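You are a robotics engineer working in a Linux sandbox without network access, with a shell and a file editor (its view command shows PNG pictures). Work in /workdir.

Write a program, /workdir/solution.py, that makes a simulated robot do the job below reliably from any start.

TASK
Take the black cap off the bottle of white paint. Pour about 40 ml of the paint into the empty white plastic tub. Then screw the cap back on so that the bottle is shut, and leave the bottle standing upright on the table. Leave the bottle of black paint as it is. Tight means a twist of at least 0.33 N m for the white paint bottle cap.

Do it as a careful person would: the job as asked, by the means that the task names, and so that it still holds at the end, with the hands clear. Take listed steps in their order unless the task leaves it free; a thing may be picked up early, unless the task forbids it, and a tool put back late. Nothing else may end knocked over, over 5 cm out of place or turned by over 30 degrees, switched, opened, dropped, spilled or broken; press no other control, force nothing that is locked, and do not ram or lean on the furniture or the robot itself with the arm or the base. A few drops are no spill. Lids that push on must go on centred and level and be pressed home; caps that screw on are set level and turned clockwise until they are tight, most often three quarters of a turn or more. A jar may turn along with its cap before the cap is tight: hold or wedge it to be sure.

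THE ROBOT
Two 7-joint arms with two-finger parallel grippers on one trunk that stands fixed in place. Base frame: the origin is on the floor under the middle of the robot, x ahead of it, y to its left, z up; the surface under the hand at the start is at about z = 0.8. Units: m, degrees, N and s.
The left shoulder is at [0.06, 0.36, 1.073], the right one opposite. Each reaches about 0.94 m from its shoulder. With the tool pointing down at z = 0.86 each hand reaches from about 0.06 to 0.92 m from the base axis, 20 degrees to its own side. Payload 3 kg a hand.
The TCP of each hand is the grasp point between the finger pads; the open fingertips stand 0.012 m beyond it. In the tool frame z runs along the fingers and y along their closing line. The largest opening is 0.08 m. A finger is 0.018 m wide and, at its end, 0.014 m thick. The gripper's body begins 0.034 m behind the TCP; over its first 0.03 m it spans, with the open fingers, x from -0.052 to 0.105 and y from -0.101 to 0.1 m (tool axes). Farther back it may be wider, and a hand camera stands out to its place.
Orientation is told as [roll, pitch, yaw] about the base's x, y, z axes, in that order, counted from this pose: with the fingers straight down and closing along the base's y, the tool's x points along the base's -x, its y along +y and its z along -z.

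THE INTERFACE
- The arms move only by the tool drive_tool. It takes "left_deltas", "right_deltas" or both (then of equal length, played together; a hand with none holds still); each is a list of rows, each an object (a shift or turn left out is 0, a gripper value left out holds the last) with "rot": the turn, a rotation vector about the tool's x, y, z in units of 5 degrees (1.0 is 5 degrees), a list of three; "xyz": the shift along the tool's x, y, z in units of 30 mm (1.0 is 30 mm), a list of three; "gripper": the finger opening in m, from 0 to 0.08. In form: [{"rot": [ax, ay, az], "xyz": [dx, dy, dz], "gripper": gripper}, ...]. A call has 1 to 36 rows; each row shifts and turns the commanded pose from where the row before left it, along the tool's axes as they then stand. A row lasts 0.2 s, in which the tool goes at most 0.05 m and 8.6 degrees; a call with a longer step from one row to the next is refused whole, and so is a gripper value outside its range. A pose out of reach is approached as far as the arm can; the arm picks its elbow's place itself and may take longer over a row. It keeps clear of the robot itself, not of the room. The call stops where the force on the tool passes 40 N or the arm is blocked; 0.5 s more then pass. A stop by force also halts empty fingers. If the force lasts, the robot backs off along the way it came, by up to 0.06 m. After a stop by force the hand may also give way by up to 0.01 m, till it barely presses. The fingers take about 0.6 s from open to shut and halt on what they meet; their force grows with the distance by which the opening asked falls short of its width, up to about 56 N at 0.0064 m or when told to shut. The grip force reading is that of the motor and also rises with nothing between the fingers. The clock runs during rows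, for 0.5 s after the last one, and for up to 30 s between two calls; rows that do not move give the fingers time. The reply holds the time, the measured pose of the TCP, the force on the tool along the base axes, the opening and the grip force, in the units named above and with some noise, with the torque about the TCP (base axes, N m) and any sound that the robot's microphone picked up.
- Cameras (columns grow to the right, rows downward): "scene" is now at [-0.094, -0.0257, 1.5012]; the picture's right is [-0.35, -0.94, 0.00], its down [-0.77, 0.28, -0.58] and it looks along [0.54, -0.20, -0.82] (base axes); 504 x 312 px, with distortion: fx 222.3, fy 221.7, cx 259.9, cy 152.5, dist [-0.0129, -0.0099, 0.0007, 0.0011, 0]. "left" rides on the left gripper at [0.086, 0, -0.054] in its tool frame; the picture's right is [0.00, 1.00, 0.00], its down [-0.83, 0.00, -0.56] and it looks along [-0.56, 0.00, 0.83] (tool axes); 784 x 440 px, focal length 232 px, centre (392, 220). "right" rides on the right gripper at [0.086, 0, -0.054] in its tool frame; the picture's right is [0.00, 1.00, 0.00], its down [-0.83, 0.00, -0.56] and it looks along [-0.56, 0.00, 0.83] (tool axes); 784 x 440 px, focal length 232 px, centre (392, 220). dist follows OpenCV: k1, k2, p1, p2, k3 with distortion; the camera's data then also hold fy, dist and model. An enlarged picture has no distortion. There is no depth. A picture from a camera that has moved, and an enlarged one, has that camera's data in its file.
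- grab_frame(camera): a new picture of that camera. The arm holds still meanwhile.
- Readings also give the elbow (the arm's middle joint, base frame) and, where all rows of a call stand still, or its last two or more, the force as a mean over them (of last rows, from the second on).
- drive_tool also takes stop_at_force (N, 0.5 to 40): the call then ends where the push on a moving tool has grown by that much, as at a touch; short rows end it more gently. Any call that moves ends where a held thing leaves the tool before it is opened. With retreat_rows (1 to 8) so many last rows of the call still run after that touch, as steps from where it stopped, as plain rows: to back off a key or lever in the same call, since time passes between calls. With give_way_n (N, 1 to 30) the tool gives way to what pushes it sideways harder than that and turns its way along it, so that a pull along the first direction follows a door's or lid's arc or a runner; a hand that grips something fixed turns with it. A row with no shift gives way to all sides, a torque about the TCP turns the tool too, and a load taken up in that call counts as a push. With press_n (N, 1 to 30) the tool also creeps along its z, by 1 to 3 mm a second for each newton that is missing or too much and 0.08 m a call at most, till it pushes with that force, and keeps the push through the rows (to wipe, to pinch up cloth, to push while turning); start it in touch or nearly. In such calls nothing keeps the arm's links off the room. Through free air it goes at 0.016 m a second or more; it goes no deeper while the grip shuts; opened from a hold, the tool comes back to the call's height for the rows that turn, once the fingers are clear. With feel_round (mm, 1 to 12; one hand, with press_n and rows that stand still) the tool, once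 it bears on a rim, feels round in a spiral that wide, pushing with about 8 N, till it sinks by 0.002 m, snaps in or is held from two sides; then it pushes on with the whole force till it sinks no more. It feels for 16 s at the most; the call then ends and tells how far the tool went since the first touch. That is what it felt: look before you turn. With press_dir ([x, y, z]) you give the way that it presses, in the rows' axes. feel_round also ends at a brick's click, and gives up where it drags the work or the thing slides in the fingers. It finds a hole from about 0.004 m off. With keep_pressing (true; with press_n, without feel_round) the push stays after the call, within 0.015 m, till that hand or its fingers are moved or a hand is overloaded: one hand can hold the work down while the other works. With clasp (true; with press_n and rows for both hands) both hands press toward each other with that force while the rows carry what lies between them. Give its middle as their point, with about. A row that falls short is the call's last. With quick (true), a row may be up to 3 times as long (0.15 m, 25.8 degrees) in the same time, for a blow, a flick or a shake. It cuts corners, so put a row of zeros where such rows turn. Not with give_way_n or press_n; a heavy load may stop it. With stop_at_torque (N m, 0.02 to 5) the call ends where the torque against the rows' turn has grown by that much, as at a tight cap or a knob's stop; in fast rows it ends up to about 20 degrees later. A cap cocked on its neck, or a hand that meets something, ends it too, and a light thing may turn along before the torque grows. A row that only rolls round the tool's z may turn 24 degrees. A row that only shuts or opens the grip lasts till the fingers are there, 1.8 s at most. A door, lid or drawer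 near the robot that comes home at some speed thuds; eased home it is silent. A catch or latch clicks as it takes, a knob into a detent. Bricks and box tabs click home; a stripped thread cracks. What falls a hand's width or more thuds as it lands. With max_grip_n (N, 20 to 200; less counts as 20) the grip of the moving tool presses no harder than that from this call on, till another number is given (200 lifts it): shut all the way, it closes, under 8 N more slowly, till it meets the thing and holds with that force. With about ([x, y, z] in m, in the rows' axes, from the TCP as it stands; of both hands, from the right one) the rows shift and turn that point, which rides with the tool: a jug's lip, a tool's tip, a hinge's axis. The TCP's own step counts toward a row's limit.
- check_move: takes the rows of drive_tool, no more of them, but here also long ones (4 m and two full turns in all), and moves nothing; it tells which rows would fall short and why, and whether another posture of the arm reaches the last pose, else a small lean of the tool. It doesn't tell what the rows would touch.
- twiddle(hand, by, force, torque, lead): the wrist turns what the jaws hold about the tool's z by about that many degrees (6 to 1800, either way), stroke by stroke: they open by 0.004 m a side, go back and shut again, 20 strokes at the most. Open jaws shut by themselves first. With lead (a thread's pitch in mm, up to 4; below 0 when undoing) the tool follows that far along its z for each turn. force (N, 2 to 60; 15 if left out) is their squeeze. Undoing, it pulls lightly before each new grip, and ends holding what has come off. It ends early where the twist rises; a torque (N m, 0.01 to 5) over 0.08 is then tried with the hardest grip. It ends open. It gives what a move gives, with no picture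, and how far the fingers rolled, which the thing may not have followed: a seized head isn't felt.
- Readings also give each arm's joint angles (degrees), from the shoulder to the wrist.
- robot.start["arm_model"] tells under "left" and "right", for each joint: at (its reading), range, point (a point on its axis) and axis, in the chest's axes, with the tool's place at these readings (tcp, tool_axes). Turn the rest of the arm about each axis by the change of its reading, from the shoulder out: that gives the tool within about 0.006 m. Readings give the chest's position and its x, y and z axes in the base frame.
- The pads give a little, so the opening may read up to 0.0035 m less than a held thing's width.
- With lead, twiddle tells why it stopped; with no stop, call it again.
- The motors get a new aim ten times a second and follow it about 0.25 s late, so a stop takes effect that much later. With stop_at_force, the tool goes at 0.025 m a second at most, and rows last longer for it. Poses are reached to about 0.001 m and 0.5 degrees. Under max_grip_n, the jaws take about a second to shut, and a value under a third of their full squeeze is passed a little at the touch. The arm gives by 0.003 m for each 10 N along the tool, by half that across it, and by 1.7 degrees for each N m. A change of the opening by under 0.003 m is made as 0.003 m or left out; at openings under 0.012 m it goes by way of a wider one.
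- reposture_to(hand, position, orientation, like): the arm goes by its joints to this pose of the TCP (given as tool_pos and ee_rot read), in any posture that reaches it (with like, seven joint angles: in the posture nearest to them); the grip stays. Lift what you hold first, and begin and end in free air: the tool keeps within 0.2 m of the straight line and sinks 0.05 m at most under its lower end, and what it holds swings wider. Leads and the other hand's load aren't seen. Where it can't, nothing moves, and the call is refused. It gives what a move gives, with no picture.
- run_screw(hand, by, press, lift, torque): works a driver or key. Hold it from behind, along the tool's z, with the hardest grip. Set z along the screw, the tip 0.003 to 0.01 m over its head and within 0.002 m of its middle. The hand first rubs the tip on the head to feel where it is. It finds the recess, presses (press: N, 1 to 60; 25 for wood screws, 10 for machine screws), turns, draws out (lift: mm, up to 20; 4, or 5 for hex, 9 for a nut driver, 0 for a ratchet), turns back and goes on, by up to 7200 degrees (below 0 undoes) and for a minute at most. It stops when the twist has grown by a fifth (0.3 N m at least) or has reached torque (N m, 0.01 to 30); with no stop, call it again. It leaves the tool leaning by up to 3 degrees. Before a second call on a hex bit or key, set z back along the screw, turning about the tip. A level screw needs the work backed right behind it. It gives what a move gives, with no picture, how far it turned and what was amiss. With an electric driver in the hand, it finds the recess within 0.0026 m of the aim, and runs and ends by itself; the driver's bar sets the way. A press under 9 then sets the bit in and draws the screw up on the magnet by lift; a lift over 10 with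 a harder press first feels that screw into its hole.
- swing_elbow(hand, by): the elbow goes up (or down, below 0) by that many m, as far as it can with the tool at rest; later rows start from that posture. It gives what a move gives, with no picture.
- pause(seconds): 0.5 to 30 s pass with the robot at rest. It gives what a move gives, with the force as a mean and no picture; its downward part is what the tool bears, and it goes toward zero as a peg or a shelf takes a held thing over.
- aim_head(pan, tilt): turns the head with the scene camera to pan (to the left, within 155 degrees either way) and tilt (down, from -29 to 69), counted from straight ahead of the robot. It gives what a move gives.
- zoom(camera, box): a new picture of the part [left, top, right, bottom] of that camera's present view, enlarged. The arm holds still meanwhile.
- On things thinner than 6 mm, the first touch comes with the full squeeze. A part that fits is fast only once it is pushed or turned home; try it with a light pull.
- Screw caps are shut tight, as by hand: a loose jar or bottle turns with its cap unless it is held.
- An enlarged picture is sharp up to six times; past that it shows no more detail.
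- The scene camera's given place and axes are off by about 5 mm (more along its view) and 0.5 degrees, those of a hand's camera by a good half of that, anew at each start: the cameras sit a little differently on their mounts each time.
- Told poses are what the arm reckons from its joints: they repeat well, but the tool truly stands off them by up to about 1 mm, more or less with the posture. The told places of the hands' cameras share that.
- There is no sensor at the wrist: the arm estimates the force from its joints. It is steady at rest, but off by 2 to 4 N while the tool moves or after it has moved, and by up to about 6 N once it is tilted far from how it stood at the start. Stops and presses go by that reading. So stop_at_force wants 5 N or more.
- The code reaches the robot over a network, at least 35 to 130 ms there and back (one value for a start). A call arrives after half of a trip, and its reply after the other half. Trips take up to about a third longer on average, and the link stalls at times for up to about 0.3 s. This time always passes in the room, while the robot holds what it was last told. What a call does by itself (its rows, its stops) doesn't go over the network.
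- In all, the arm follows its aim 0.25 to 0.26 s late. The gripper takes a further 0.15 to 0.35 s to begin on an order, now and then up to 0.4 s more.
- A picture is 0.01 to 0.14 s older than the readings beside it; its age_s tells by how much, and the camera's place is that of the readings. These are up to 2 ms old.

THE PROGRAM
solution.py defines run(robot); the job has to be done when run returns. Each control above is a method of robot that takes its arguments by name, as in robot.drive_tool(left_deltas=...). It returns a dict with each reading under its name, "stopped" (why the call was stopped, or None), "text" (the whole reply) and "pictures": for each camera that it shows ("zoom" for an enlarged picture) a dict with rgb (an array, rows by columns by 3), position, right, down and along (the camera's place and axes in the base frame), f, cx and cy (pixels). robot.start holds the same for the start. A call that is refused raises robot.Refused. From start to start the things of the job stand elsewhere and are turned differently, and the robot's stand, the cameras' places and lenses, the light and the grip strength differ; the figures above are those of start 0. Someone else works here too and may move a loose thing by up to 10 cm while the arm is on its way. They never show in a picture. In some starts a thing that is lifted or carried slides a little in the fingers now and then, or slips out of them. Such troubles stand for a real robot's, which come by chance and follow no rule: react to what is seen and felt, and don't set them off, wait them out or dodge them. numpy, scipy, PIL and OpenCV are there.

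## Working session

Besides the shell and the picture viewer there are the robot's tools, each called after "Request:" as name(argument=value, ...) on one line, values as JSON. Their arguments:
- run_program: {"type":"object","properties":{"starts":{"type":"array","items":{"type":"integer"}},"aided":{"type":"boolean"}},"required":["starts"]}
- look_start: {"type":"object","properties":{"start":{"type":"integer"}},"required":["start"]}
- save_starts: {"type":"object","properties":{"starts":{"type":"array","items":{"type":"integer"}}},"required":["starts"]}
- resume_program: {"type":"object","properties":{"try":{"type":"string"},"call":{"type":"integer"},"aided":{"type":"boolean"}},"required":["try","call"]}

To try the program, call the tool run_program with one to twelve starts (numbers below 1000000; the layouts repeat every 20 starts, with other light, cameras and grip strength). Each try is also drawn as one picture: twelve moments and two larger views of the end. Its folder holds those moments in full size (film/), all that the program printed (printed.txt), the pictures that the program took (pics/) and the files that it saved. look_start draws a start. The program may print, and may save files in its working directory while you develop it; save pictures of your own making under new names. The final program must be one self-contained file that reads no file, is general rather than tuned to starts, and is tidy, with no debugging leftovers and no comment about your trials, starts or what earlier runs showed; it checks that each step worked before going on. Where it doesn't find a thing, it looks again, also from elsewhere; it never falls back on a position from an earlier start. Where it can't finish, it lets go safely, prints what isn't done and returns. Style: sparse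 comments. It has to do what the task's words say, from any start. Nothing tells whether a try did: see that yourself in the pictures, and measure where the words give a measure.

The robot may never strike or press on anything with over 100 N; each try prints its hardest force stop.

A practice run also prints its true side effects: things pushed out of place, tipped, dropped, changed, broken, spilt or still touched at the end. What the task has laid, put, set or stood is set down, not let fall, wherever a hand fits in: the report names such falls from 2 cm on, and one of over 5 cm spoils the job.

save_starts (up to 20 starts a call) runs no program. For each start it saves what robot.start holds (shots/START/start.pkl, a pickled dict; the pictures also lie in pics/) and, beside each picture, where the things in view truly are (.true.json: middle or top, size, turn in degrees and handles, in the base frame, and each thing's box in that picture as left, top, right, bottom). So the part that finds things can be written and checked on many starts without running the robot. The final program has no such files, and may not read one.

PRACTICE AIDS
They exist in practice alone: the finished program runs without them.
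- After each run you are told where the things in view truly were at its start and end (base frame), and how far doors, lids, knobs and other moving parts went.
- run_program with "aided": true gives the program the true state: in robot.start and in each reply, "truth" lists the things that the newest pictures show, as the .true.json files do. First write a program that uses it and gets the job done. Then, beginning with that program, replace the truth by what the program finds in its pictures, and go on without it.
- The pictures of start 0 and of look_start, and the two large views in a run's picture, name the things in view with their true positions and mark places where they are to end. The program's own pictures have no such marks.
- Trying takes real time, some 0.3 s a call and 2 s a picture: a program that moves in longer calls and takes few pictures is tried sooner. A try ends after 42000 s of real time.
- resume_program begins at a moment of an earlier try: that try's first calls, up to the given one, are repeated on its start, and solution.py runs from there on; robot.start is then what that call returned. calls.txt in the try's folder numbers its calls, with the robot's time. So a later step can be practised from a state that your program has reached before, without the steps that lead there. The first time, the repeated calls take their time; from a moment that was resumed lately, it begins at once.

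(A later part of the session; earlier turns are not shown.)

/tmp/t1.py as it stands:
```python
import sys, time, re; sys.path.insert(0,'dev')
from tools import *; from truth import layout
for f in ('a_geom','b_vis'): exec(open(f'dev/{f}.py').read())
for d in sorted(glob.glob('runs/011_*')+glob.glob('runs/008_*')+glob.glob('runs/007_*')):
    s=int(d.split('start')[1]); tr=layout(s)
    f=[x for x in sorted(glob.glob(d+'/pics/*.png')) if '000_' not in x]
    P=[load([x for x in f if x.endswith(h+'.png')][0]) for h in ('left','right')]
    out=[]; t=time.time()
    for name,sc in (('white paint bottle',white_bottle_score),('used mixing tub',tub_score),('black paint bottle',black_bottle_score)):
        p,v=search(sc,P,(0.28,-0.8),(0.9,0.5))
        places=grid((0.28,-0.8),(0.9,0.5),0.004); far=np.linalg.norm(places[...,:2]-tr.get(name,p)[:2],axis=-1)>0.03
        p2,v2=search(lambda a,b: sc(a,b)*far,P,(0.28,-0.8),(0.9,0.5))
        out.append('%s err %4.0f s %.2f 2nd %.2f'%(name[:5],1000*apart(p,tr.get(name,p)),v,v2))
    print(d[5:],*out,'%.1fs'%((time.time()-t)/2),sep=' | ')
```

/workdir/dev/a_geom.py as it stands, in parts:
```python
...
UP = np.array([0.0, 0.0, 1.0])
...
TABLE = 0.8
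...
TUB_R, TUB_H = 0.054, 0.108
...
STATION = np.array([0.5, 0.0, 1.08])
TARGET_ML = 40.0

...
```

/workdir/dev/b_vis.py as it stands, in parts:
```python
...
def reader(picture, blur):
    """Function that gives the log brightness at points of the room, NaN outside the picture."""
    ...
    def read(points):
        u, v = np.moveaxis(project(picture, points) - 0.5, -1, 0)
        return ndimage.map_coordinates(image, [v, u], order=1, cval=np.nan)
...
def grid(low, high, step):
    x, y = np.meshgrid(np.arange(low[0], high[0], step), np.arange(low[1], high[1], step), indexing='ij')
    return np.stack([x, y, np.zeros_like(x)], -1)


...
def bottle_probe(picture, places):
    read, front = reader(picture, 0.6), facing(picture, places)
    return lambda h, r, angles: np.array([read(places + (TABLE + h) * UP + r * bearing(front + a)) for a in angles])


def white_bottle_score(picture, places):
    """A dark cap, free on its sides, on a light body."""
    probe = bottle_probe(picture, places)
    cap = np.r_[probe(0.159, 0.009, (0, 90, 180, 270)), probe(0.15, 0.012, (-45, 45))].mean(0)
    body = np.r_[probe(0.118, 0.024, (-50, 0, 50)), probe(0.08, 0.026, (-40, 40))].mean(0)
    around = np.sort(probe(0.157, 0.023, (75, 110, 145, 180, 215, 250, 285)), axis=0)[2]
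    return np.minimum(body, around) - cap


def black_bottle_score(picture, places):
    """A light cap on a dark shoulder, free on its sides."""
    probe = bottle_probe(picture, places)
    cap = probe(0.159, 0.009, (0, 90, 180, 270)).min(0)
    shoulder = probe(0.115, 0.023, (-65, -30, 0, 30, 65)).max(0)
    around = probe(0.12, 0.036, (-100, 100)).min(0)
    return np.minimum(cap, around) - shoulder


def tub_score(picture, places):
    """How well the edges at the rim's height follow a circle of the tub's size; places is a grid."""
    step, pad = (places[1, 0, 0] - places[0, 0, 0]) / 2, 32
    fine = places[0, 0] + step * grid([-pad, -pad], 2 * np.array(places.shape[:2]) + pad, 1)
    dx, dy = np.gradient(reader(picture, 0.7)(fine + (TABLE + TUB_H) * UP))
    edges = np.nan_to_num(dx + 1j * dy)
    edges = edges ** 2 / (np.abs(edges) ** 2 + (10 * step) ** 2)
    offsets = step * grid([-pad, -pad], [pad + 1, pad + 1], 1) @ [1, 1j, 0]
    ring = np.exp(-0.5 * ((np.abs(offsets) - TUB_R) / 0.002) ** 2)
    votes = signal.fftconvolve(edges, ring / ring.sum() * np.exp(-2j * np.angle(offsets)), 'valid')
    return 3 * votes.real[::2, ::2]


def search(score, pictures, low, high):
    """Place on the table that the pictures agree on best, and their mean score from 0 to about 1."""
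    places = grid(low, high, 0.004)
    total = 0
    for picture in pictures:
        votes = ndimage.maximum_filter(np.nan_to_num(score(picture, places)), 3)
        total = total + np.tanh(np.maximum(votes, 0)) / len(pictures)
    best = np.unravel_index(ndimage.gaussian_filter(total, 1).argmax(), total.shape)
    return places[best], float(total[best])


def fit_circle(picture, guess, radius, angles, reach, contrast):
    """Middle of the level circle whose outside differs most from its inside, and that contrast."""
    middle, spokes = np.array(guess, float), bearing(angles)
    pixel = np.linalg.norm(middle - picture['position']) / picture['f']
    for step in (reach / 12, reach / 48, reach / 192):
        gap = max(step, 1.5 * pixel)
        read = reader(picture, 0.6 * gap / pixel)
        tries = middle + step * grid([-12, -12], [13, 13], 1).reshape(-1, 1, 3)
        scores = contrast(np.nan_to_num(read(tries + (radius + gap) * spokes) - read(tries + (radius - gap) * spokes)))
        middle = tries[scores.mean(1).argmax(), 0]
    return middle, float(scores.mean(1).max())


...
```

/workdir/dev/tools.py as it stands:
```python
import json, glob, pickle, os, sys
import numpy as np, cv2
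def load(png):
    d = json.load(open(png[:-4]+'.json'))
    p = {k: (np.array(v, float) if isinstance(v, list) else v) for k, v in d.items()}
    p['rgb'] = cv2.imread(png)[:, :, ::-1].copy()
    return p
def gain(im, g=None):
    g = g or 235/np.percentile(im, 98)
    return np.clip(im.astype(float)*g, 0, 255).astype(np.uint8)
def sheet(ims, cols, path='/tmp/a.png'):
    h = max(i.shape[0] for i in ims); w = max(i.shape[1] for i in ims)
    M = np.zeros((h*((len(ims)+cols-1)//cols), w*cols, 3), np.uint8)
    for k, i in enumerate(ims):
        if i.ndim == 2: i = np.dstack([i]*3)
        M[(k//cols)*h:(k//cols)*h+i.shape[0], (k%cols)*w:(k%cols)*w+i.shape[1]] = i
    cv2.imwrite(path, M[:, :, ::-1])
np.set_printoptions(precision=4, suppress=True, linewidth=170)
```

View /tmp/a.png

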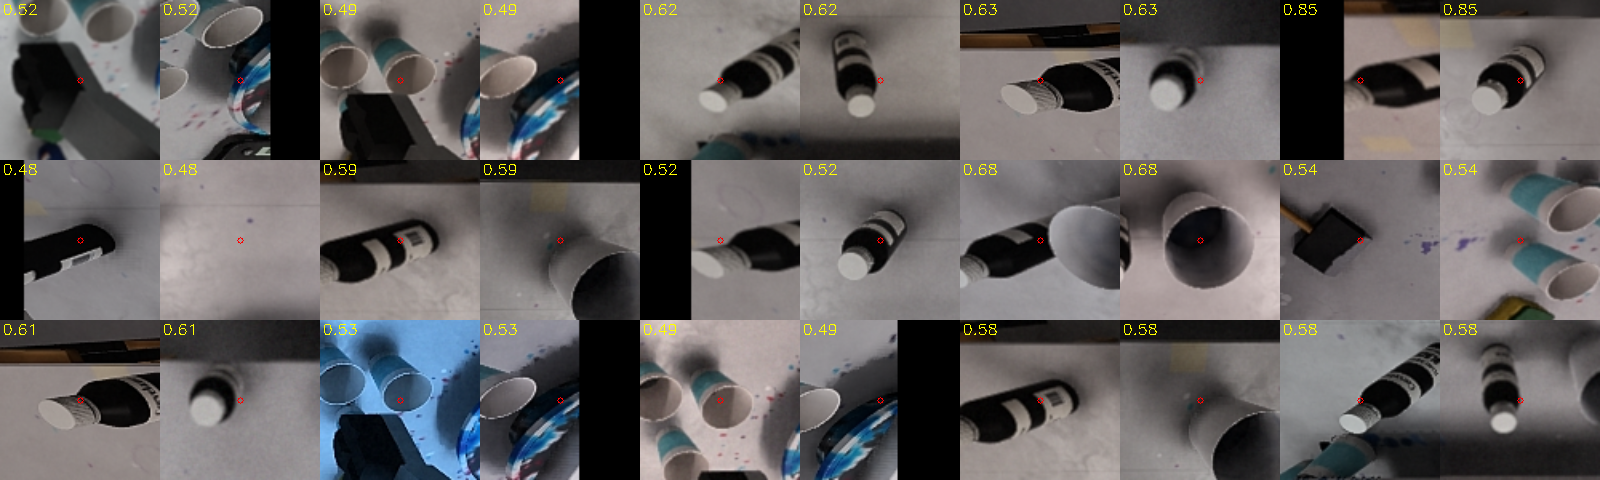

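```bash
cd /workdir; python3 - <<'EOF'
s=open('dev/b_vis.py').read()
a=s.index('def white_bottle_score'); b=s.index('def fit_circle')
s=s[:a]+'''def white_bottle_score(picture, places):
    """A dark cap, free on its sides, on a light body."""
    probe = bottle_probe(picture, places)
    cap = np.r_[probe(0.159, 0.0105, range(0, 360, 60)), probe(0.15, 0.013, (-45, 0, 45))].max(0)
    shoulder = probe(0.116, 0.023, (-60, -30, 0, 30, 60)).min(0)
    body = np.mean([probe(h, 0.025, (-45, 0, 45)) for h in (0.04, 0.07, 0.1)], axis=(0, 1))
    around = np.sort(probe(0.157, 0.021, (80, 100, 125, 150, 180, 210, 235, 260, 280)), axis=0)[3]
    return np.tanh(1.5 * (np.min([shoulder, body, around], axis=0) - cap))


def black_bottle_score(picture, places):
    """A light cap on a dark shoulder, free on its sides."""
    probe = bottle_probe(picture, places)
    cap = probe(0.159, 0.0105, range(0, 360, 60)).min(0)
    shoulder = probe(0.115, 0.023, (-65, -30, 0, 30, 65)).max(0)
    around = np.mean([probe(h, 0.034, (-90, 90)) for h in (0.08, 0.12)], axis=0).min(0)
    return np.tanh(np.minimum(cap, around) - shoulder)


def tub_score(picture, places):
    """How well edges at the rim's height follow all parts of a circle of the tub's size."""
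    step, pad = GRID_STEP / 2, 32
    fine = places[0, 0] + step * grid([-pad, -pad], 2 * np.array(places.shape[:2]) + pad, 1)
    dx, dy = np.gradient(reader(picture, 0.7)(fine + (TABLE + TUB_H) * UP))
    edges = np.nan_to_num(dx + 1j * dy)
    edges = edges ** 2 / (np.abs(edges) ** 2 + 0.02 ** 2)
    offsets = step * grid([-pad, -pad], [pad + 1, pad + 1], 1) @ [1, 1j, 0]
    ring, angle = np.exp(-0.5 * ((np.abs(offsets) - TUB_R) / 0.002) ** 2), np.angle(offsets)
    arcs = [ring * (np.floor(angle * 6 / np.pi) % 12 == k) for k in range(12)]
    votes = [signal.fftconvolve(edges, arc / arc.sum() * np.exp(-2j * angle), 'valid').real[::2, ::2] for arc in arcs]
    return 1.4 * np.sort(votes, axis=0)[1:8].mean(0)


def search(score, pictures, low, high):
    """The place on the table that the pictures agree on best, and its score from 0 to 1."""
    places = grid(low, high, GRID_STEP)
    votes = [ndimage.maximum_filter(np.nan_to_num(score(picture, places)).clip(0, 1), 3) for picture in pictures]
    agreed = np.sqrt(np.sort(votes, axis=0)[-max(2, len(votes) - 1):]).mean(0) ** 2
    best = np.unravel_index(ndimage.gaussian_filter(agreed, 1).argmax(), agreed.shape)
    return places[best], float(agreed[best])


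'''+s[b:]
open('dev/b_vis.py','w').write(s)
EOF
sed -i 's/^TARGET_ML = 40.0/TARGET_ML = 40.0\nGRID_STEP = 0.004/' dev/a_geom.py; python3 /tmp/t1.py; python3 /tmp/t2.py
```

```text
007_start0 | white err    5 s 0.39 2nd 0.21 | used  err    4 s 0.71 2nd 0.24 | black err    2 s 0.96 2nd 0.35 | 1.5s
008_start1 | white err    1 s 0.71 2nd 0.18 | used  err    1 s 0.84 2nd 0.30 | black err  425 s 0.30 2nd 0.30 | 1.5s
008_start2 | white err    5 s 0.70 2nd 0.24 | used  err    7 s 0.89 2nd 0.18 | black err    6 s 0.97 2nd 0.38 | 1.5s
008_start3 | white err    3 s 0.77 2nd 0.19 | used  err    2 s 0.88 2nd 0.28 | black err    8 s 0.95 2nd 0.31 | 1.5s
008_start4 | white err    3 s 0.20 2nd 0.19 | used  err    6 s 0.97 2nd 0.21 | black err   12 s 0.24 2nd 0.24 | 1.4s
008_start5 | white err    1 s 0.73 2nd 0.25 | used  err    3 s 0.93 2nd 0.27 | black err  498 s 0.31 2nd 0.31 | 1.6s
008_start6 | white err    9 s 0.17 2nd 0.15 | used  err    3 s 0.93 2nd 0.21 | black err    2 s 0.97 2nd 0.24 | 1.6s
011_start1008 | white err    3 s 0.96 2nd 0.20 | used  err    3 s 0.91 2nd 0.28 | black err    6 s 0.96 2nd 0.28 | 1.6s
011_start13 | white err    7 s 0.19 2nd 0.18 | used  err    3 s 0.95 2nd 0.26 | black err    0 s 0.94 2nd 0.33 | 1.5s
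011_start2009 | white err    5 s 0.59 2nd 0.25 | used  err    2 s 0.94 2nd 0.25 | black err    8 s 0.24 2nd 0.26 | 1.6s
011_start3 | white err    3 s 0.74 2nd 0.17 | used  err    4 s 0.88 2nd 0.26 | black err    8 s 0.95 2nd 0.31 | 1.6s
011_start30010 | white err    6 s 0.70 2nd 0.25 | used  err    6 s 0.88 2nd 0.27 | black err    0 s 0.98 2nd 0.29 | 1.7s
011_start411 | white err    3 s 0.87 2nd 0.21 | used  err    2 s 0.94 2nd 0.26 | black err    5 s 0.25 2nd 0.25 | 1.5s
011_start6 | white err    4 s 0.17 2nd 0.18 | used  err    3 s 0.95 2nd 0.23 | black err    2 s 0.97 2nd 0.26 | 1.7s
011_start7 | white err   17 s 0.19 2nd 0.18 | used  err    5 s 0.49 2nd 0.25 | black err    4 s 0.95 2nd 0.26 | 1.6s
007_start0 | white 0.73/0.43 0.35/0.85 | used  0.57/0.57 0.87/0.54 | black 0.95/0.61 0.96/0.78
008_start1 | white 0.89/0.43 0.55/0.71 | used  0.69/0.59 1.00/0.62 | black 0.00/0.64 0.96/0.58
008_start2 | white 0.63/0.46 0.77/0.72 | used  0.78/0.54 1.00/0.74 | black 0.96/0.62 0.97/0.68
008_start3 | white 0.86/0.40 0.68/0.76 | used  0.77/0.50 1.00/0.67 | black 0.97/0.73 0.96/0.69
008_start4 | white 0.82/0.52 0.00/0.76 | used  0.94/0.60 1.00/0.57 | black 0.00/0.80 0.98/0.79
008_start5 | white 0.87/0.99 0.61/0.99 | used  0.85/0.53 1.00/0.64 | black 0.00/0.62 0.97/0.79
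008_start6 | white 0.00/0.44 0.67/0.59 | used  0.86/0.61 1.00/0.63 | black 0.97/0.89 0.98/0.82
011_start1008 | white 0.95/0.61 0.96/0.78 | used  0.83/0.62 1.00/0.63 | black 0.95/0.65 0.97/0.60
011_start13 | white 0.77/0.50 0.00/0.73 | used  0.95/0.58 1.00/0.55 | black 0.98/0.89 0.97/0.58
011_start2009 | white 0.64/0.99 0.54/0.93 | used  0.92/0.54 0.97/0.66 | black 0.00/0.67 0.98/0.62
011_start3 | white 0.86/0.40 0.62/0.69 | used  0.76/0.49 1.00/0.66 | black 0.98/0.71 0.94/0.65
011_start30010 | white 0.74/0.50 0.69/0.73 | used  0.76/0.50 1.00/0.65 | black 0.98/0.62 0.98/0.62
011_start411 | white 0.91/0.54 0.82/0.84 | used  0.96/0.52 0.91/0.64 | black 0.00/0.63 0.98/0.58
011_start6 | white 0.00/0.43 0.69/0.72 | used  0.89/0.59 1.00/0.61 | black 0.96/0.87 0.98/0.78
011_start7 | white 0.00/0.55 0.74/0.70 | used  0.47/0.52 0.51/0.68 | black 0.98/0.77 0.93/0.75
```

```bash
cd /workdir; ls; ls dev; ls runs; cat dev/a_geom.py
```

```text
dev
pics
runs
shots
solution.py
start0
a_geom.py
b_vis.py
b_vis0.py
base.py
c_body.py
d_plan.py
e1.py
e10.py
e11.py
e12.py
e2.py
e3.py
e4.py
e5.py
e6.py
e7.py
e8.py
e9.py
harness.py
kin.py
mont.py
tools.py
truth.py
002_start0
003_start0
004_start0
005_start0
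006_start0
006_start1
006_start2
007_start0
008_start1
008_start2
008_start3
008_start4
008_start5
008_start6
009_start3
009_start6
010_start3
011_start1008
011_start13
011_start2009
011_start3
011_start30010
011_start411
011_start6
011_start7
012_start7
013_start3
014_start3
015_start3
"""Uncap the white paint, pour about 40 ml into the tub, cap it and stand it on the table."""
import warnings

import cv2
import numpy as np
from scipy import ndimage, optimize, signal
from scipy.spatial.transform import Rotation

UP = np.array([0.0, 0.0, 1.0])
DOWNWARD = np.diag([-1.0, 1.0, -1.0])
CAMERA_IN_TOOL = np.array([0.086, 0.0, -0.054])

TABLE = 0.8
BOTTLE_R, NECK_R, MOUTH_H = 0.026, 0.013, 0.156
CAP_R, CAP_H, CAP_MID = 0.0155, 0.016, 0.151
TUB_R, TUB_H = 0.054, 0.108
RING_R, RING_H = 0.015, 0.139
GRIP_H = 0.061
STATION = np.array([0.5, 0.0, 1.08])
TARGET_ML = 40.0
GRID_STEP = 0.004


class GiveUp(Exception):
    pass


# Geometry

def unit(v):
    v = np.asarray(v, float)
    return v / np.linalg.norm(v, axis=-1, keepdims=True)


def turn(axis, degrees):
    return Rotation.from_rotvec(unit(axis) * np.radians(degrees)).as_matrix()


def rotvec(R):
    return Rotation.from_matrix(R).as_rotvec()


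def bearing(degrees):
    a = np.radians(degrees)
    return np.stack([np.cos(a), np.sin(a), np.zeros_like(a)], -1)


def at_height(xy, z):
    return np.array([xy[0], xy[1], z])


def apart(a, b):
    return float(np.hypot(a[0] - b[0], a[1] - b[1]))


def from_rpy(rpy):
    return Rotation.from_euler('xyz', rpy, degrees=True).as_matrix() @ DOWNWARD


def to_rpy(R):
    with warnings.catch_warnings():
        warnings.simplefilter('ignore')
        return Rotation.from_matrix(R @ DOWNWARD.T).as_euler('xyz', degrees=True).tolist()


def side_grip(heading, tilt=0.0):
    """Hand level along the heading with its camera below, then pitched down by the tilt."""
    return turn(UP, heading) @ turn([0, 1, 0], tilt - 90) @ DOWNWARD


class Arm:
    def __init__(self, start, hand):
        model = start['arm_model'][hand]
        axes, origin = np.array(start['chest axes'], float).T, np.array(start['chest position'])
        self.at = np.array(model['at'])
        self.low, self.high = np.array(model['range'], float).T
        self.points = np.array(model['point']) @ axes.T + origin
        self.axes = unit(np.array(model['axis']) @ axes.T)
        self.tcp = axes @ model['tcp'] + origin
        self.R = Rotation.from_matrix(axes @ np.array(model['tool_axes']).T).as_matrix()

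    def forward(self, q):
        turns = Rotation.from_rotvec(self.axes * np.radians(q - self.at)[:, None]).as_matrix()
        R, t, points, axes = np.eye(3), np.zeros(3), [], []
        for point, axis, T in zip(self.points, self.axes, turns):
            points.append(R @ point + t)
            axes.append(R @ axis)
            t, R = t + R @ (point - T @ point), R @ T
        return R @ self.tcp + t, R @ self.R, np.array(points), np.array(axes)

    def solve(self, p, R, q, margin=6.0):
        """Joint angles near q and well inside their ranges, or None."""
        q, span = np.array(q, float), self.high - self.low
        for k in range(40):
            here, turned, points, axes = self.forward(q)
            error = np.r_[p - here, 0.3 * rotvec(R @ turned.T)]
            if k >= 15 and np.linalg.norm(error) < 5e-4:
                return q
            J = np.r_[np.cross(axes, here - points).T, 0.3 * axes.T]
            inverse = J.T @ np.linalg.inv(J @ J.T + 1e-4 * np.eye(6))
            step = np.degrees(inverse @ error)
            if k < 15:
                off_middle = (2 * q - self.low - self.high) / span
                step -= (np.eye(7) - inverse @ J) @ (4000 * off_middle ** 3 / span)
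            step *= min(1.0, 15 / (np.abs(step).max() + 1e-9))
            q = np.clip(q + step, self.low + margin, self.high - margin)
        return None

    def spheres(self, q):
        """Rough hull of forearm, wrist and hand: centres and radii."""
        p, R, joints, _ = self.forward(q)
        hand = np.array([[0, 0, -0.01, 0.03], [0.086, 0, -0.062, 0.03], [-0.035, 0, -0.06, 0.025],
                         [0, -0.07, -0.07, 0.04], [0, 0, -0.07, 0.04], [0, 0.07, -0.07, 0.04],
                         [0, 0, -0.15, 0.06], [0, 0, -0.23, 0.06]])
        forearm = np.linspace(joints[5], joints[3], 6)
        return np.r_[p + hand[:, :3] @ R.T, forearm], np.r_[hand[:, 3], np.full(6, 0.075)]


def gap_between(a, b):
    return float((np.linalg.norm(a[0][:, None] - b[0], axis=-1) - a[1][:, None] - b[1]).min())
```

```bash
cd /workdir; cat dev/b_vis.py; cat dev/c_body.py; cat dev/d_plan.py
```

```text
# Pictures

def project(picture, points):
    d = np.asarray(points, float) - picture['position']
    depth = np.maximum(d @ picture['along'], 1e-3)
    return np.stack([picture['cx'] + picture['f'] * (d @ picture['right']) / depth,
                     picture['cy'] + picture['f'] * (d @ picture['down']) / depth], -1)


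def reader(picture, blur):
    """Function that gives the log brightness at points of the room, NaN outside the picture."""
    image = cv2.GaussianBlur(picture['rgb'].astype(np.float32).mean(2), (0, 0), blur)
    image = np.log(image + 0.04 * np.percentile(image, 90) + 1)

    def read(points):
        u, v = np.moveaxis(project(picture, points) - 0.5, -1, 0)
        return ndimage.map_coordinates(image, [v, u], order=1, cval=np.nan)
    return read


def grid(low, high, step):
    x, y = np.meshgrid(np.arange(low[0], high[0], step), np.arange(low[1], high[1], step), indexing='ij')
    return np.stack([x, y, np.zeros_like(x)], -1)


def facing(picture, point):
    d = picture['position'] - point
    return np.degrees(np.arctan2(d[..., 1], d[..., 0]))


def bottle_probe(picture, places):
    read, front = reader(picture, 0.6), facing(picture, places)
    return lambda h, r, angles: np.array([read(places + (TABLE + h) * UP + r * bearing(front + a)) for a in angles])


def white_bottle_score(picture, places):
    """A dark cap, free on its sides, on a light body."""
    probe = bottle_probe(picture, places)
    cap = np.r_[probe(0.159, 0.0105, range(0, 360, 60)), probe(0.15, 0.013, (-45, 0, 45))].max(0)
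    shoulder = probe(0.116, 0.023, (-60, -30, 0, 30, 60)).min(0)
    body = np.mean([probe(h, 0.025, (-45, 0, 45)) for h in (0.04, 0.07, 0.1)], axis=(0, 1))
    around = np.sort(probe(0.157, 0.021, (80, 100, 125, 150, 180, 210, 235, 260, 280)), axis=0)[3]
    return np.tanh(1.5 * (np.min([shoulder, body, around], axis=0) - cap))


def black_bottle_score(picture, places):
    """A light cap on a dark shoulder, free on its sides."""
    probe = bottle_probe(picture, places)
    cap = probe(0.159, 0.0105, range(0, 360, 60)).min(0)
    shoulder = probe(0.115, 0.023, (-65, -30, 0, 30, 65)).max(0)
    around = np.mean([probe(h, 0.034, (-90, 90)) for h in (0.08, 0.12)], axis=0).min(0)
    return np.tanh(np.minimum(cap, around) - shoulder)


def tub_score(picture, places):
    """How well edges at the rim's height follow all parts of a circle of the tub's size."""
    step, pad = GRID_STEP / 2, 32
    fine = places[0, 0] + step * grid([-pad, -pad], 2 * np.array(places.shape[:2]) + pad, 1)
    dx, dy = np.gradient(reader(picture, 0.7)(fine + (TABLE + TUB_H) * UP))
    edges = np.nan_to_num(dx + 1j * dy)
    edges = edges ** 2 / (np.abs(edges) ** 2 + 0.02 ** 2)
    offsets = step * grid([-pad, -pad], [pad + 1, pad + 1], 1) @ [1, 1j, 0]
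    ring, angle = np.exp(-0.5 * ((np.abs(offsets) - TUB_R) / 0.002) ** 2), np.angle(offsets)
    arcs = [ring * (np.floor(angle * 6 / np.pi) % 12 == k) for k in range(12)]
    votes = [signal.fftconvolve(edges, arc / arc.sum() * np.exp(-2j * angle), 'valid').real[::2, ::2] for arc in arcs]
    return 1.4 * np.sort(votes, axis=0)[1:8].mean(0)


def search(score, pictures, low, high):
    """The place on the table that the pictures agree on best, and its score from 0 to 1."""
    places = grid(low, high, GRID_STEP)
    votes = [ndimage.maximum_filter(np.nan_to_num(score(picture, places)).clip(0, 1), 3) for picture in pictures]
    agreed = np.sqrt(np.sort(votes, axis=0)[-max(2, len(votes) - 1):]).mean(0) ** 2
    best = np.unravel_index(ndimage.gaussian_filter(agreed, 1).argmax(), agreed.shape)
    return places[best], float(agreed[best])


def fit_circle(picture, guess, radius, angles, reach, contrast):
    """Middle of the level circle whose outside differs most from its inside, and that contrast."""
    middle, spokes = np.array(guess, float), bearing(angles)
    pixel = np.linalg.norm(middle - picture['position']) / picture['f']
    for step in (reach / 12, reach / 48, reach / 192):
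        gap = max(step, 1.5 * pixel)
        read = reader(picture, 0.6 * gap / pixel)
        tries = middle + step * grid([-12, -12], [13, 13], 1).reshape(-1, 1, 3)
        scores = contrast(np.nan_to_num(read(tries + (radius + gap) * spokes) - read(tries + (radius - gap) * spokes)))
        middle = tries[scores.mean(1).argmax(), 0]
    return middle, float(scores.mean(1).max())


def fit_ring(picture, guess, reach):
    """The black ring under the cap, by its edge on the white shoulder."""
    angles = facing(picture, guess) + np.arange(-70, 71, 4)
    return fit_circle(picture, guess, RING_R, angles, reach, np.tanh)


def fit_rim(picture, tub, reach):
    return fit_circle(picture, at_height(tub, TABLE + TUB_H), TUB_R, np.arange(0, 360, 4), reach,
                      lambda change: np.tanh(5 * np.abs(change)))


# Moving and looking

class Body:
    def __init__(self, robot):
        self.robot = robot
        self.now = dict(robot.start)
        self.arms = {hand: Arm(robot.start, hand) for hand in ('left', 'right')}

    def do(self, control, **arguments):
        reply = getattr(self.robot, control)(**arguments)
        self.now.update(reply)
        return reply

    def pose(self, hand):
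        return np.array(self.now[hand + '_tool_pos']), from_rpy(self.now[hand + '_ee_rot'])

    def joints(self, hand):
        return np.array(self.now[hand + '_joint angles'])

    def width(self, hand):
        return self.now[hand + '_gripper_width']

    def drive(self, hand, rows, **options):
        for first in range(0, len(rows), 36):
            if self.do('drive_tool', **{hand + '_deltas': rows[first:first + 36]}, **options)['stopped']:
                break
        return self.now['stopped']

    def follow(self, hand, poses, speed=0.2, spin=35.0, **options):
        """Drive through the poses, easing in and out; speed in m/s, spin in degrees/s."""
        knots = [self.pose(hand)] + list(poses)
        twists = [rotvec(a[1].T @ b[1]) for a, b in zip(knots, knots[1:])]
        lasts = [max(np.linalg.norm(b[0] - a[0]) / speed, np.degrees(np.linalg.norm(w)) / spin, 1e-6)
                 for a, b, w in zip(knots, knots[1:], twists)]
        ends = np.cumsum(lasts)
        count = int(np.ceil(ends[-1] / 0.2))
        shares = np.ones(count) if count < 2 else np.r_[0.3, 0.7, np.ones(count - 2), 0.7, 0.3]
        rows, (p, R) = [], knots[0]
        for t in np.cumsum(shares) / shares.sum() * ends[-1]:
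            k = min(int(np.searchsorted(ends, t)), len(lasts) - 1)
            part = 1 - (ends[k] - t) / lasts[k]
            next_p = knots[k][0] + part * (knots[k + 1][0] - knots[k][0])
            next_R = knots[k][1] @ Rotation.from_rotvec(part * twists[k]).as_matrix()
            rows.append({'xyz': (R.T @ (next_p - p) / 0.03).tolist(),
                         'rot': (np.degrees(rotvec(R.T @ next_R)) / 5).tolist()})
            p, R = next_p, next_R
        return self.drive(hand, rows, **options)

    def off_by(self, hand, p, R):
        here, turned = self.pose(hand)
        return np.linalg.norm(here - p), np.degrees(np.linalg.norm(rotvec(turned.T @ R)))

    def move(self, hand, p=None, R=None, via=(), exact=False, **options):
        here, turned = self.pose(hand)
        p, R = here if p is None else np.asarray(p, float), turned if R is None else R
        via = [(np.asarray(point, float), R) for point in via]
        limit = (0.0006, 0.3) if exact else (0.004, 2.0)
        for _ in range(3):
            stopped = self.follow(hand, via + [(p, R)], **options)
            shift, twist = self.off_by(hand, p, R)
            if stopped or (shift < limit[0] and twist < limit[1]):
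                break
            via = []
        if shift > 0.006 or twist > 3:
            raise GiveUp(f'the {hand} hand did not get where it should ({stopped})')

    def reposture(self, hand, p, R, like):
        q = self.arms[hand].solve(p, R, like)
        try:
            self.do('reposture_to', hand=hand, position=np.asarray(p).tolist(), orientation=to_rpy(R),
                    like=np.asarray(like if q is None else q, float).tolist())
        except self.robot.Refused:
            pass
        shift, twist = self.off_by(hand, p, R)
        if shift > 0.004 or twist > 2:
            self.move(hand, p, R)

    def grip(self, hand, opening, force=200):
        self.drive(hand, [{'gripper': opening}], max_grip_n=force)
        return self.width(hand)

    def look(self, camera):
        return self.do('grab_frame', camera=camera)['pictures'][camera]

    def zoom(self, camera, view, point, radius):
        """Enlarged picture of a sphere around the point; view is a plain picture from the same place."""
        height, width = view['rgb'].shape[:2]
        around = np.array([view['right'], -view['right'], view['down'], -view['down']])
        ray = unit(point - view['position'])
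        around = unit(around - np.outer(around @ ray, ray))
        pixels = project(view, point + radius * around)
        middle = (pixels.min(0) + pixels.max(0)) / 2
        half = np.maximum(np.ptp(pixels, axis=0) / 2, height / 12)
        low = np.clip(middle - half, 0, [width - 30, height - 30])
        high = np.clip(middle + half, low + 30, [width, height])
        box = [int(v) for v in np.r_[low, high]]
        return self.do('zoom', camera=camera, box=box)['pictures']['zoom']


# Planning the pour

RIGHT_SIDEWAYS = [16, 3, 6, 136, 107, 76, -141]
LIP_IN_TOOL = np.array([GRIP_H - MOUTH_H, 0.0, NECK_R])


def held_ml(tilt):
    """What the open bottle keeps at this tilt from upright."""
    h = np.arange(0.0015, MOUTH_H, 0.001)
    r = np.interp(h, [0.112, 0.120, 0.128, 0.137], [0.025, 0.0235, 0.019, 0.0118])
    cut = np.clip((r[-1] - (MOUTH_H - h) / np.tan(np.radians(tilt))) / r, -1, 1)
    return float(np.sum(r * r * (np.arccos(cut) - cut * np.sqrt(1 - cut * cut))) * 1e3)


def pouring_hull():
    """Points on the bottle and on the hand that holds it, in tool axes."""
    ring = bearing(np.arange(0, 360, 30))[:, [2, 0, 1]]
    bottle = [[GRIP_H - h, 0, 0] + r * ring
              for h, r in [(h, BOTTLE_R) for h in np.arange(0, 0.121, 0.02)] + [(0.14, 0.017), (MOUTH_H, NECK_R)]]
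    palm = [[x, y, z] for x in (-0.035, 0, 0.035) for y in np.linspace(-0.1, 0.1, 9) for z in (-0.034, -0.1)]
    camera = [[x, y, z] for x in (-0.052, 0.07, 0.105) for y in (-0.025, 0, 0.025) for z in (-0.034, -0.09)]
    fingers = [[x, y, 0.012] for x in (-0.01, 0.01) for y in (-0.045, 0.045)]
    wrist = [[0, 0, z] + 0.065 * bearing(np.arange(0, 360, 30)) for z in (-0.14, -0.2, -0.26)]
    return np.vstack(bottle + [palm, camera, fingers] + wrist)


def pouring_pose(tub, heading, tilt, obstacles):
    """Pose with the lip over the tub, as low as the things on the table allow."""
    R = side_grip(heading, tilt)
    lip = at_height(tub, 0.0) - 0.012 * bearing(heading)
    hull = lip + (pouring_hull() - LIP_IN_TOOL) @ R.T
    lift = TABLE + TUB_H + 0.018 - hull[:, 2].min()
    for place in obstacles:
        near = np.linalg.norm(hull[:, :2] - place[:2], axis=1) < BOTTLE_R + 0.03
        if near.any():
            lift = max(lift, TABLE + CAP_MID + CAP_H / 2 + 0.018 - hull[near, 2].min())
    return lip + lift * UP - R @ LIP_IN_TOOL, R


def plan_watch(arm, tub):
    """Pose and joints that put the left camera as nearly over the tub as it reaches."""
    shoulder = arm.points[0]
    azimuth = np.degrees(np.arctan2(tub[1] - shoulder[1], tub[0] - shoulder[0]))
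    for back in (0.085, 0.1, 0.12, 0.14, 0.17, 0.2, 0.24):
        for lean in (20, 45):
            R = turn(bearing(azimuth - 90), lean) @ turn(UP, azimuth + 112) @ turn([0, 1, 0], 15) @ DOWNWARD
            p = at_height(tub, TABLE + 0.47) - back * bearing(azimuth) - R @ CAMERA_IN_TOOL
            q = arm.solve(p, R, [30, 15, 0, 105, 35, 35, 90], margin=8)
            if q is not None and q[3] > 32:
                return p, R, q
    raise GiveUp('the tub is out of reach')


def plan_heading(arms, tub, obstacles, watcher):
    """The way that the bottle's mouth points: a low pour within reach and clear of the other arm."""
    other, best = arms['left'].spheres(watcher), None
    for heading in (90, 75, 105, 60, 120, 45, 30):
        q, cost = RIGHT_SIDEWAYS, abs(heading - 85) * 2e-4
        for tilt in (35, 60, 80, 95):
            p, R = pouring_pose(tub, heading, tilt, obstacles)
            q = arms['right'].solve(p, R, q, margin=8)
            if q is None:
                break
            cost += 2 * max(0.0, 0.05 - gap_between(arms['right'].spheres(q), other))
            cost += p[2] if tilt == 80 else 0.0
        else:
            if best is None or cost < best[0]:
                best = cost, heading
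    if best is None:
        raise GiveUp('no way to pour into the tub')
    return best[1]
```

```bash
cd /workdir; cat dev/e8.py; cat dev/harness.py; cat dev/e12.py; cat dev/tools.py; cat dev/truth.py
```

```text
def run(robot):
    b = Body(robot)
    def where(n):
        t = thing(b.now, n); return None if t is None else np.array(t['centre'])
    def spin(deg, lead=0.0, rate=20, **kw):
        n = int(np.ceil(abs(deg)/rate))
        return b.drive('left', [{'rot': [0, 0, -deg/n/5], 'xyz': [0, 0, -deg/n/360*lead/0.03]}]*n, **kw)
    H = 0.155
    S = turn([0, 1, 0], 10) @ DOWNWARD
    b.move('right', [0.45, -0.35, 1.25], S); b.move('left', [0.45, 0.15, 1.25], S)
    b.look('right'); K = where('black paint bottle'); T = where('used mixing tub'); b.look('left'); B = where('white paint bottle')
    Rr = side_grip(90)
    b.reposture('right', np.array([0.5, -0.42, 1.15]), Rr, [0, 5, -25, 135, 65, 105, -141])
    for z in (1.06, 1.0):
        for k in range(3):
            b.move('left', at_height(B, z), DOWNWARD)
            v = b.look('left'); N = where('white paint bottle')
            if apart(N, B) < 0.004: break
            LOG.write('MOVED %s %s %s\n' % (B, N, z)); B = N
        b.zoom('left', v, at_height(B, 0.951), 0.035)
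    b.move('left', at_height(B, TABLE+H), DOWNWARD, exact=True)
    v = b.look('left'); b.zoom('left', v, at_height(B, 0.951), 0.05)
    b.grip('left', 0, 35); log(b, 'grasp')
    b.move('left', at_height(B, 0.975)); log(b, 'lift2')
    b.move('left', at_height(B, 1.17)); log(b, 'lift')
    top = STATION + (H-GRIP_H)*UP
    b.move('left', top, DOWNWARD, exact=True); log(b, 'station')
    if b.width('left') < 0.02: return
    b.move('right', STATION-0.12*Rr[:, 2], Rr); v = b.look('right'); log(b, 'pre')
    b.move('right', STATION, Rr, exact=True)
    b.grip('right', 0, 45); log(b, 'held'); v = b.look('right'); b.zoom('right', v, top, 0.03)
    b.grip('left', 0.05); log(b, 'open'); v = b.look('left'); b.zoom('left', v, top, 0.04)
    spin(-230); b.move('left', top, turn(UP, -230)@DOWNWARD, exact=True); log(b, 'wound')
    v = b.look('left'); b.zoom('left', v, top, 0.04)
    b.grip('left', 0); log(b, 'shut')
    for k in range(6):
        spin(50, 0.0035, 5 if k == 0 else 10); log(b, 'un%d' % k)
    p, R = b.pose('left'); pr, Rr2 = b.pose('right')
    st = b.follow('left', [(p+0.02*UP, R)], speed=0.015, stop_at_force=10); log(b, 'pull')
    if st: return
    b.move('left', p+0.03*UP, R, exact=True)
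    v = b.look('left'); b.zoom('left', v, top+0.02*UP, 0.04); log(b, 'off')
    v = b.look('right'); b.zoom('right', v, top+0.01*UP, 0.035)
    b.move('left', top+[0, 0.2, 0.08]); log(b, 'away')
    pw, Rw, qw = plan_watch(b.arms['left'], T); hd = plan_heading(b.arms, T, [K], qw)
    pp, RR = pouring_pose(T, hd, 35, [K])
    b.move('right', at_height(pp, 1.1), side_grip(hd)); b.move('right', pp, RR); log(b, '35')
    b.move('left', pw, Rw); v = b.look('left'); log(b, 'watch')
    Tn = where('used mixing tub')
    if apart(Tn, T) > 0.004: LOG.write('TUB MOVED %s %s\n' % (T, Tn))
    b.zoom('left', v, at_height(T, 0.895), 0.07)
    b.move('left', top+[0, 0.2, 0.08], R)
    b.move('right', at_height(pp, 1.1), side_grip(hd)); b.move('right', pr, Rr2, exact=True); log(b, 'station')
    b.move('left', p+0.03*UP, R, via=[top+0.08*UP], exact=True)
    v = b.look('left'); b.zoom('left', v, top+0.02*UP, 0.04); log(b, 'above')
    b.move('left', p+0.013*UP, R, exact=True)
    b.follow('left', [(p-0.004*UP, R)], speed=0.008, stop_at_force=6); log(b, 'touch')
    for k in range(6):
        st = spin(-50, 0.0035, 5, stop_at_torque=0.5, press_n=5); log(b, 'on%d' % k)
        if st: break
    b.do('pause', seconds=1); log(b, 'pause')
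    b.grip('left', 0.05); log(b, 'open')
    b.move('left', top, DOWNWARD, exact=True); log(b, 'back')
    b.grip('left', 0, 35); log(b, 'regrip')
    b.grip('right', 0.08); log(b, 'released')
    b.move('right', np.array([0.5, -0.42, 1.15]), via=[STATION-0.12*Rr[:, 2]])
    b.move('left', at_height(B, 0.97), via=[at_height(B, 1.17)]); log(b, 'low')
    b.follow('left', [(at_height(B, 0.948), DOWNWARD)], speed=0.01, stop_at_force=7); log(b, 'down')
    b.grip('left', 0.08); log(b, 'open')
    b.move('left', at_height(B, 1.1)); b.look('left'); log(b, 'end')

MODEL = {'arm_model': {'left': {'at': [13.09, 9.82, 4.82, 95.08, -0.83, 75.16, 18.05], 'range': [[-164.0, 164.0], [-99.0, 99.0], [-164.0, 164.0], [6.0, 174.0], [-164.0, 164.0], [-33.0, 179.0], [-209.0, 119.0]], 'point': [[0.06, 0.36, 0.0], [0.06, 0.36, 0.0], [0.1125, 0.3478, 0.3114], [0.1898, 0.3227, 0.2974], [0.5632, 0.2023, 0.2786], [0.5632, 0.2023, 0.2786], [0.6468, 0.175, 0.1715]], 'axis': [[0.0, 0.0, -1.0], [0.2264, 0.974, 0.0], [-0.1661, 0.0386, -0.9854], [0.3063, 0.9518, -0.0143], [-0.9189, 0.2995, 0.2565], [0.3098, 0.9508, -0.0003], [0.0005, 0.0002, 1.0]], 'slides': [False, False, False, False, False, False, False], 'tcp': [0.6468, 0.175, 0.0715], 'tool_axes': [[-1.0, 0.0, 0.0005], [0.0001, 1.0, -0.0002], [-0.0005, -0.0002, -1.0]]}, 'right': {'at': [12.02, -19.08, 9.34, 119.7, 3.05, 79.22, 20.27], 'range': [[-164.0, 164.0], [-99.0, 99.0], [-164.0, 164.0], [6.0, 174.0], [-164.0, 164.0], [-33.0, 179.0], [-209.0, 119.0]], 'point': [[0.06, -0.36, 0.0], [0.06, -0.36, 0.0], [-0.041, -0.3815, 0.2986], [0.0314, -0.3524, 0.3253], [0.3982, -0.2122, 0.3339], [0.3982, -0.2122, 0.3339], [0.4807, -0.1818, 0.2268]], 'axis': [[0.0, 0.0, 1.0], [-0.2082, 0.9781, 0.0], [-0.3197, -0.068, 0.9451], [-0.3555, 0.9332, -0.0531], [0.9213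, 0.3403, -0.1881], [-0.3466, 0.938, -0.0008], [-0.0007, -0.0011, -1.0]], 'slides': [False, False, False, False, False, False, False], 'tcp': [0.4806, -0.1819, 0.1268], 'tool_axes': [[-1.0, -0.0001, 0.0007], [-0.0001, 1.0, -0.0011], [-0.0007, -0.0011, -1.0]]}}, 'chest axes': [[1.0, -0.0002, 0.0], [0.0002, 1.0, 0.0], [0.0, 0.0, 1.0]], 'chest position': [-0.0001, 0.0001, 1.0731]}
def thing(rep, name):
    for t in rep.get('truth', []):
        if t['name'] == name: return t
def resumed(robot):
    if 'arm_model' not in robot.start:
        robot.start.update(robot.pause(seconds=0.5)); robot.start.update(MODEL)
LOG = open('log.txt', 'w')
def log(b, tag):
    r = b.now; out = []
    for n, h in (('white paint bottle', 'right'), ('white paint bottle', 'left'), ('white paint bottle cap', 'left')):
        t = thing(r, n)
        if t and b.width(h) < 0.06 and not (n[-1]=='e' and h=='left' and b.width('right')<0.06):
            p, R = b.pose(h); out.append('%s/%s %s t%s y%d' % (n[-3:], h[0], np.round(R.T@(t['centre']-p)*1000).astype(int), t['tilt'], t['yaw']))
    out.append('dp %s' % np.round((b.pose('left')[0]-b.pose('right')[0])*1000, 1))
    LOG.write(' '.join(map(str, [tag, r['time_s'], 'w', b.width('left'), b.width('right'), 'g', r['left_grasp_force'], r['right_grasp_force'], *out, 'F', r['left_contact_force'], 'Tz', r['left_torque'][2], (r['stopped'] or '')[:70], [l for l in r['text'].split('\n') if 'sound' in l or 'heard' in l] or '']))+'\n'); LOG.flush()
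def run(robot):
    resumed(robot); b = Body(robot)
    T = np.array([0.541, -0.166, 0.854])
    def tilt(): return np.degrees(np.arccos(-b.pose('right')[1][2, 0]))
    n = [0]
    def shot(tag, v, r=0.075, h=0.05):
        z = b.zoom('left', v, at_height(T, TABLE+h), r); n[0] += 1
        import pickle; pickle.dump(dict(z, tag=tag, tilt=tilt(), t=b.now['time_s'], T=T), open('z%03d.pkl' % n[0], 'wb'))
        return z
    def step(d):
        b.drive('right', [{'rot': [0, d/5/2, 0]}]*2, about=LIP_IN_TOOL.tolist())
    def wait(s): b.do('pause', seconds=s)
    v = b.look('left'); shot('ref', v)
    step(2.5); wait(2); shot('on', v); step(-5); shot('back', v)
    for s in (1, 2, 4, 8, 25): wait(s); shot('still', v)
    step(5.8); wait(2); shot('on', v); step(-5); shot('back', v)
    for s in (1, 2, 4, 8, 25): wait(s); shot('still', v)
import json, glob, pickle, os, sys
import numpy as np, cv2
def load(png):
    d = json.load(open(png[:-4]+'.json'))
    p = {k: (np.array(v, float) if isinstance(v, list) else v) for k, v in d.items()}
    p['rgb'] = cv2.imread(png)[:, :, ::-1].copy()
    return p
def gain(im, g=None):
    g = g or 235/np.percentile(im, 98)
    return np.clip(im.astype(float)*g, 0, 255).astype(np.uint8)
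def sheet(ims, cols, path='/tmp/a.png'):
    h = max(i.shape[0] for i in ims); w = max(i.shape[1] for i in ims)
    M = np.zeros((h*((len(ims)+cols-1)//cols), w*cols, 3), np.uint8)
    for k, i in enumerate(ims):
        if i.ndim == 2: i = np.dstack([i]*3)
        M[(k//cols)*h:(k//cols)*h+i.shape[0], (k%cols)*w:(k%cols)*w+i.shape[1]] = i
    cv2.imwrite(path, M[:, :, ::-1])
np.set_printoptions(precision=4, suppress=True, linewidth=170)
import glob, json, numpy as np
def layout(s):
    tr = {}
    for f in glob.glob(f'/workdir/shots/{s%20}/pics/*.true.json'):
        d = json.load(open(f)); d = d['things'] if isinstance(d, dict) and 'things' in d else d
        for t in d: tr[t['name']] = np.array(t['centre'])
    return tr
```

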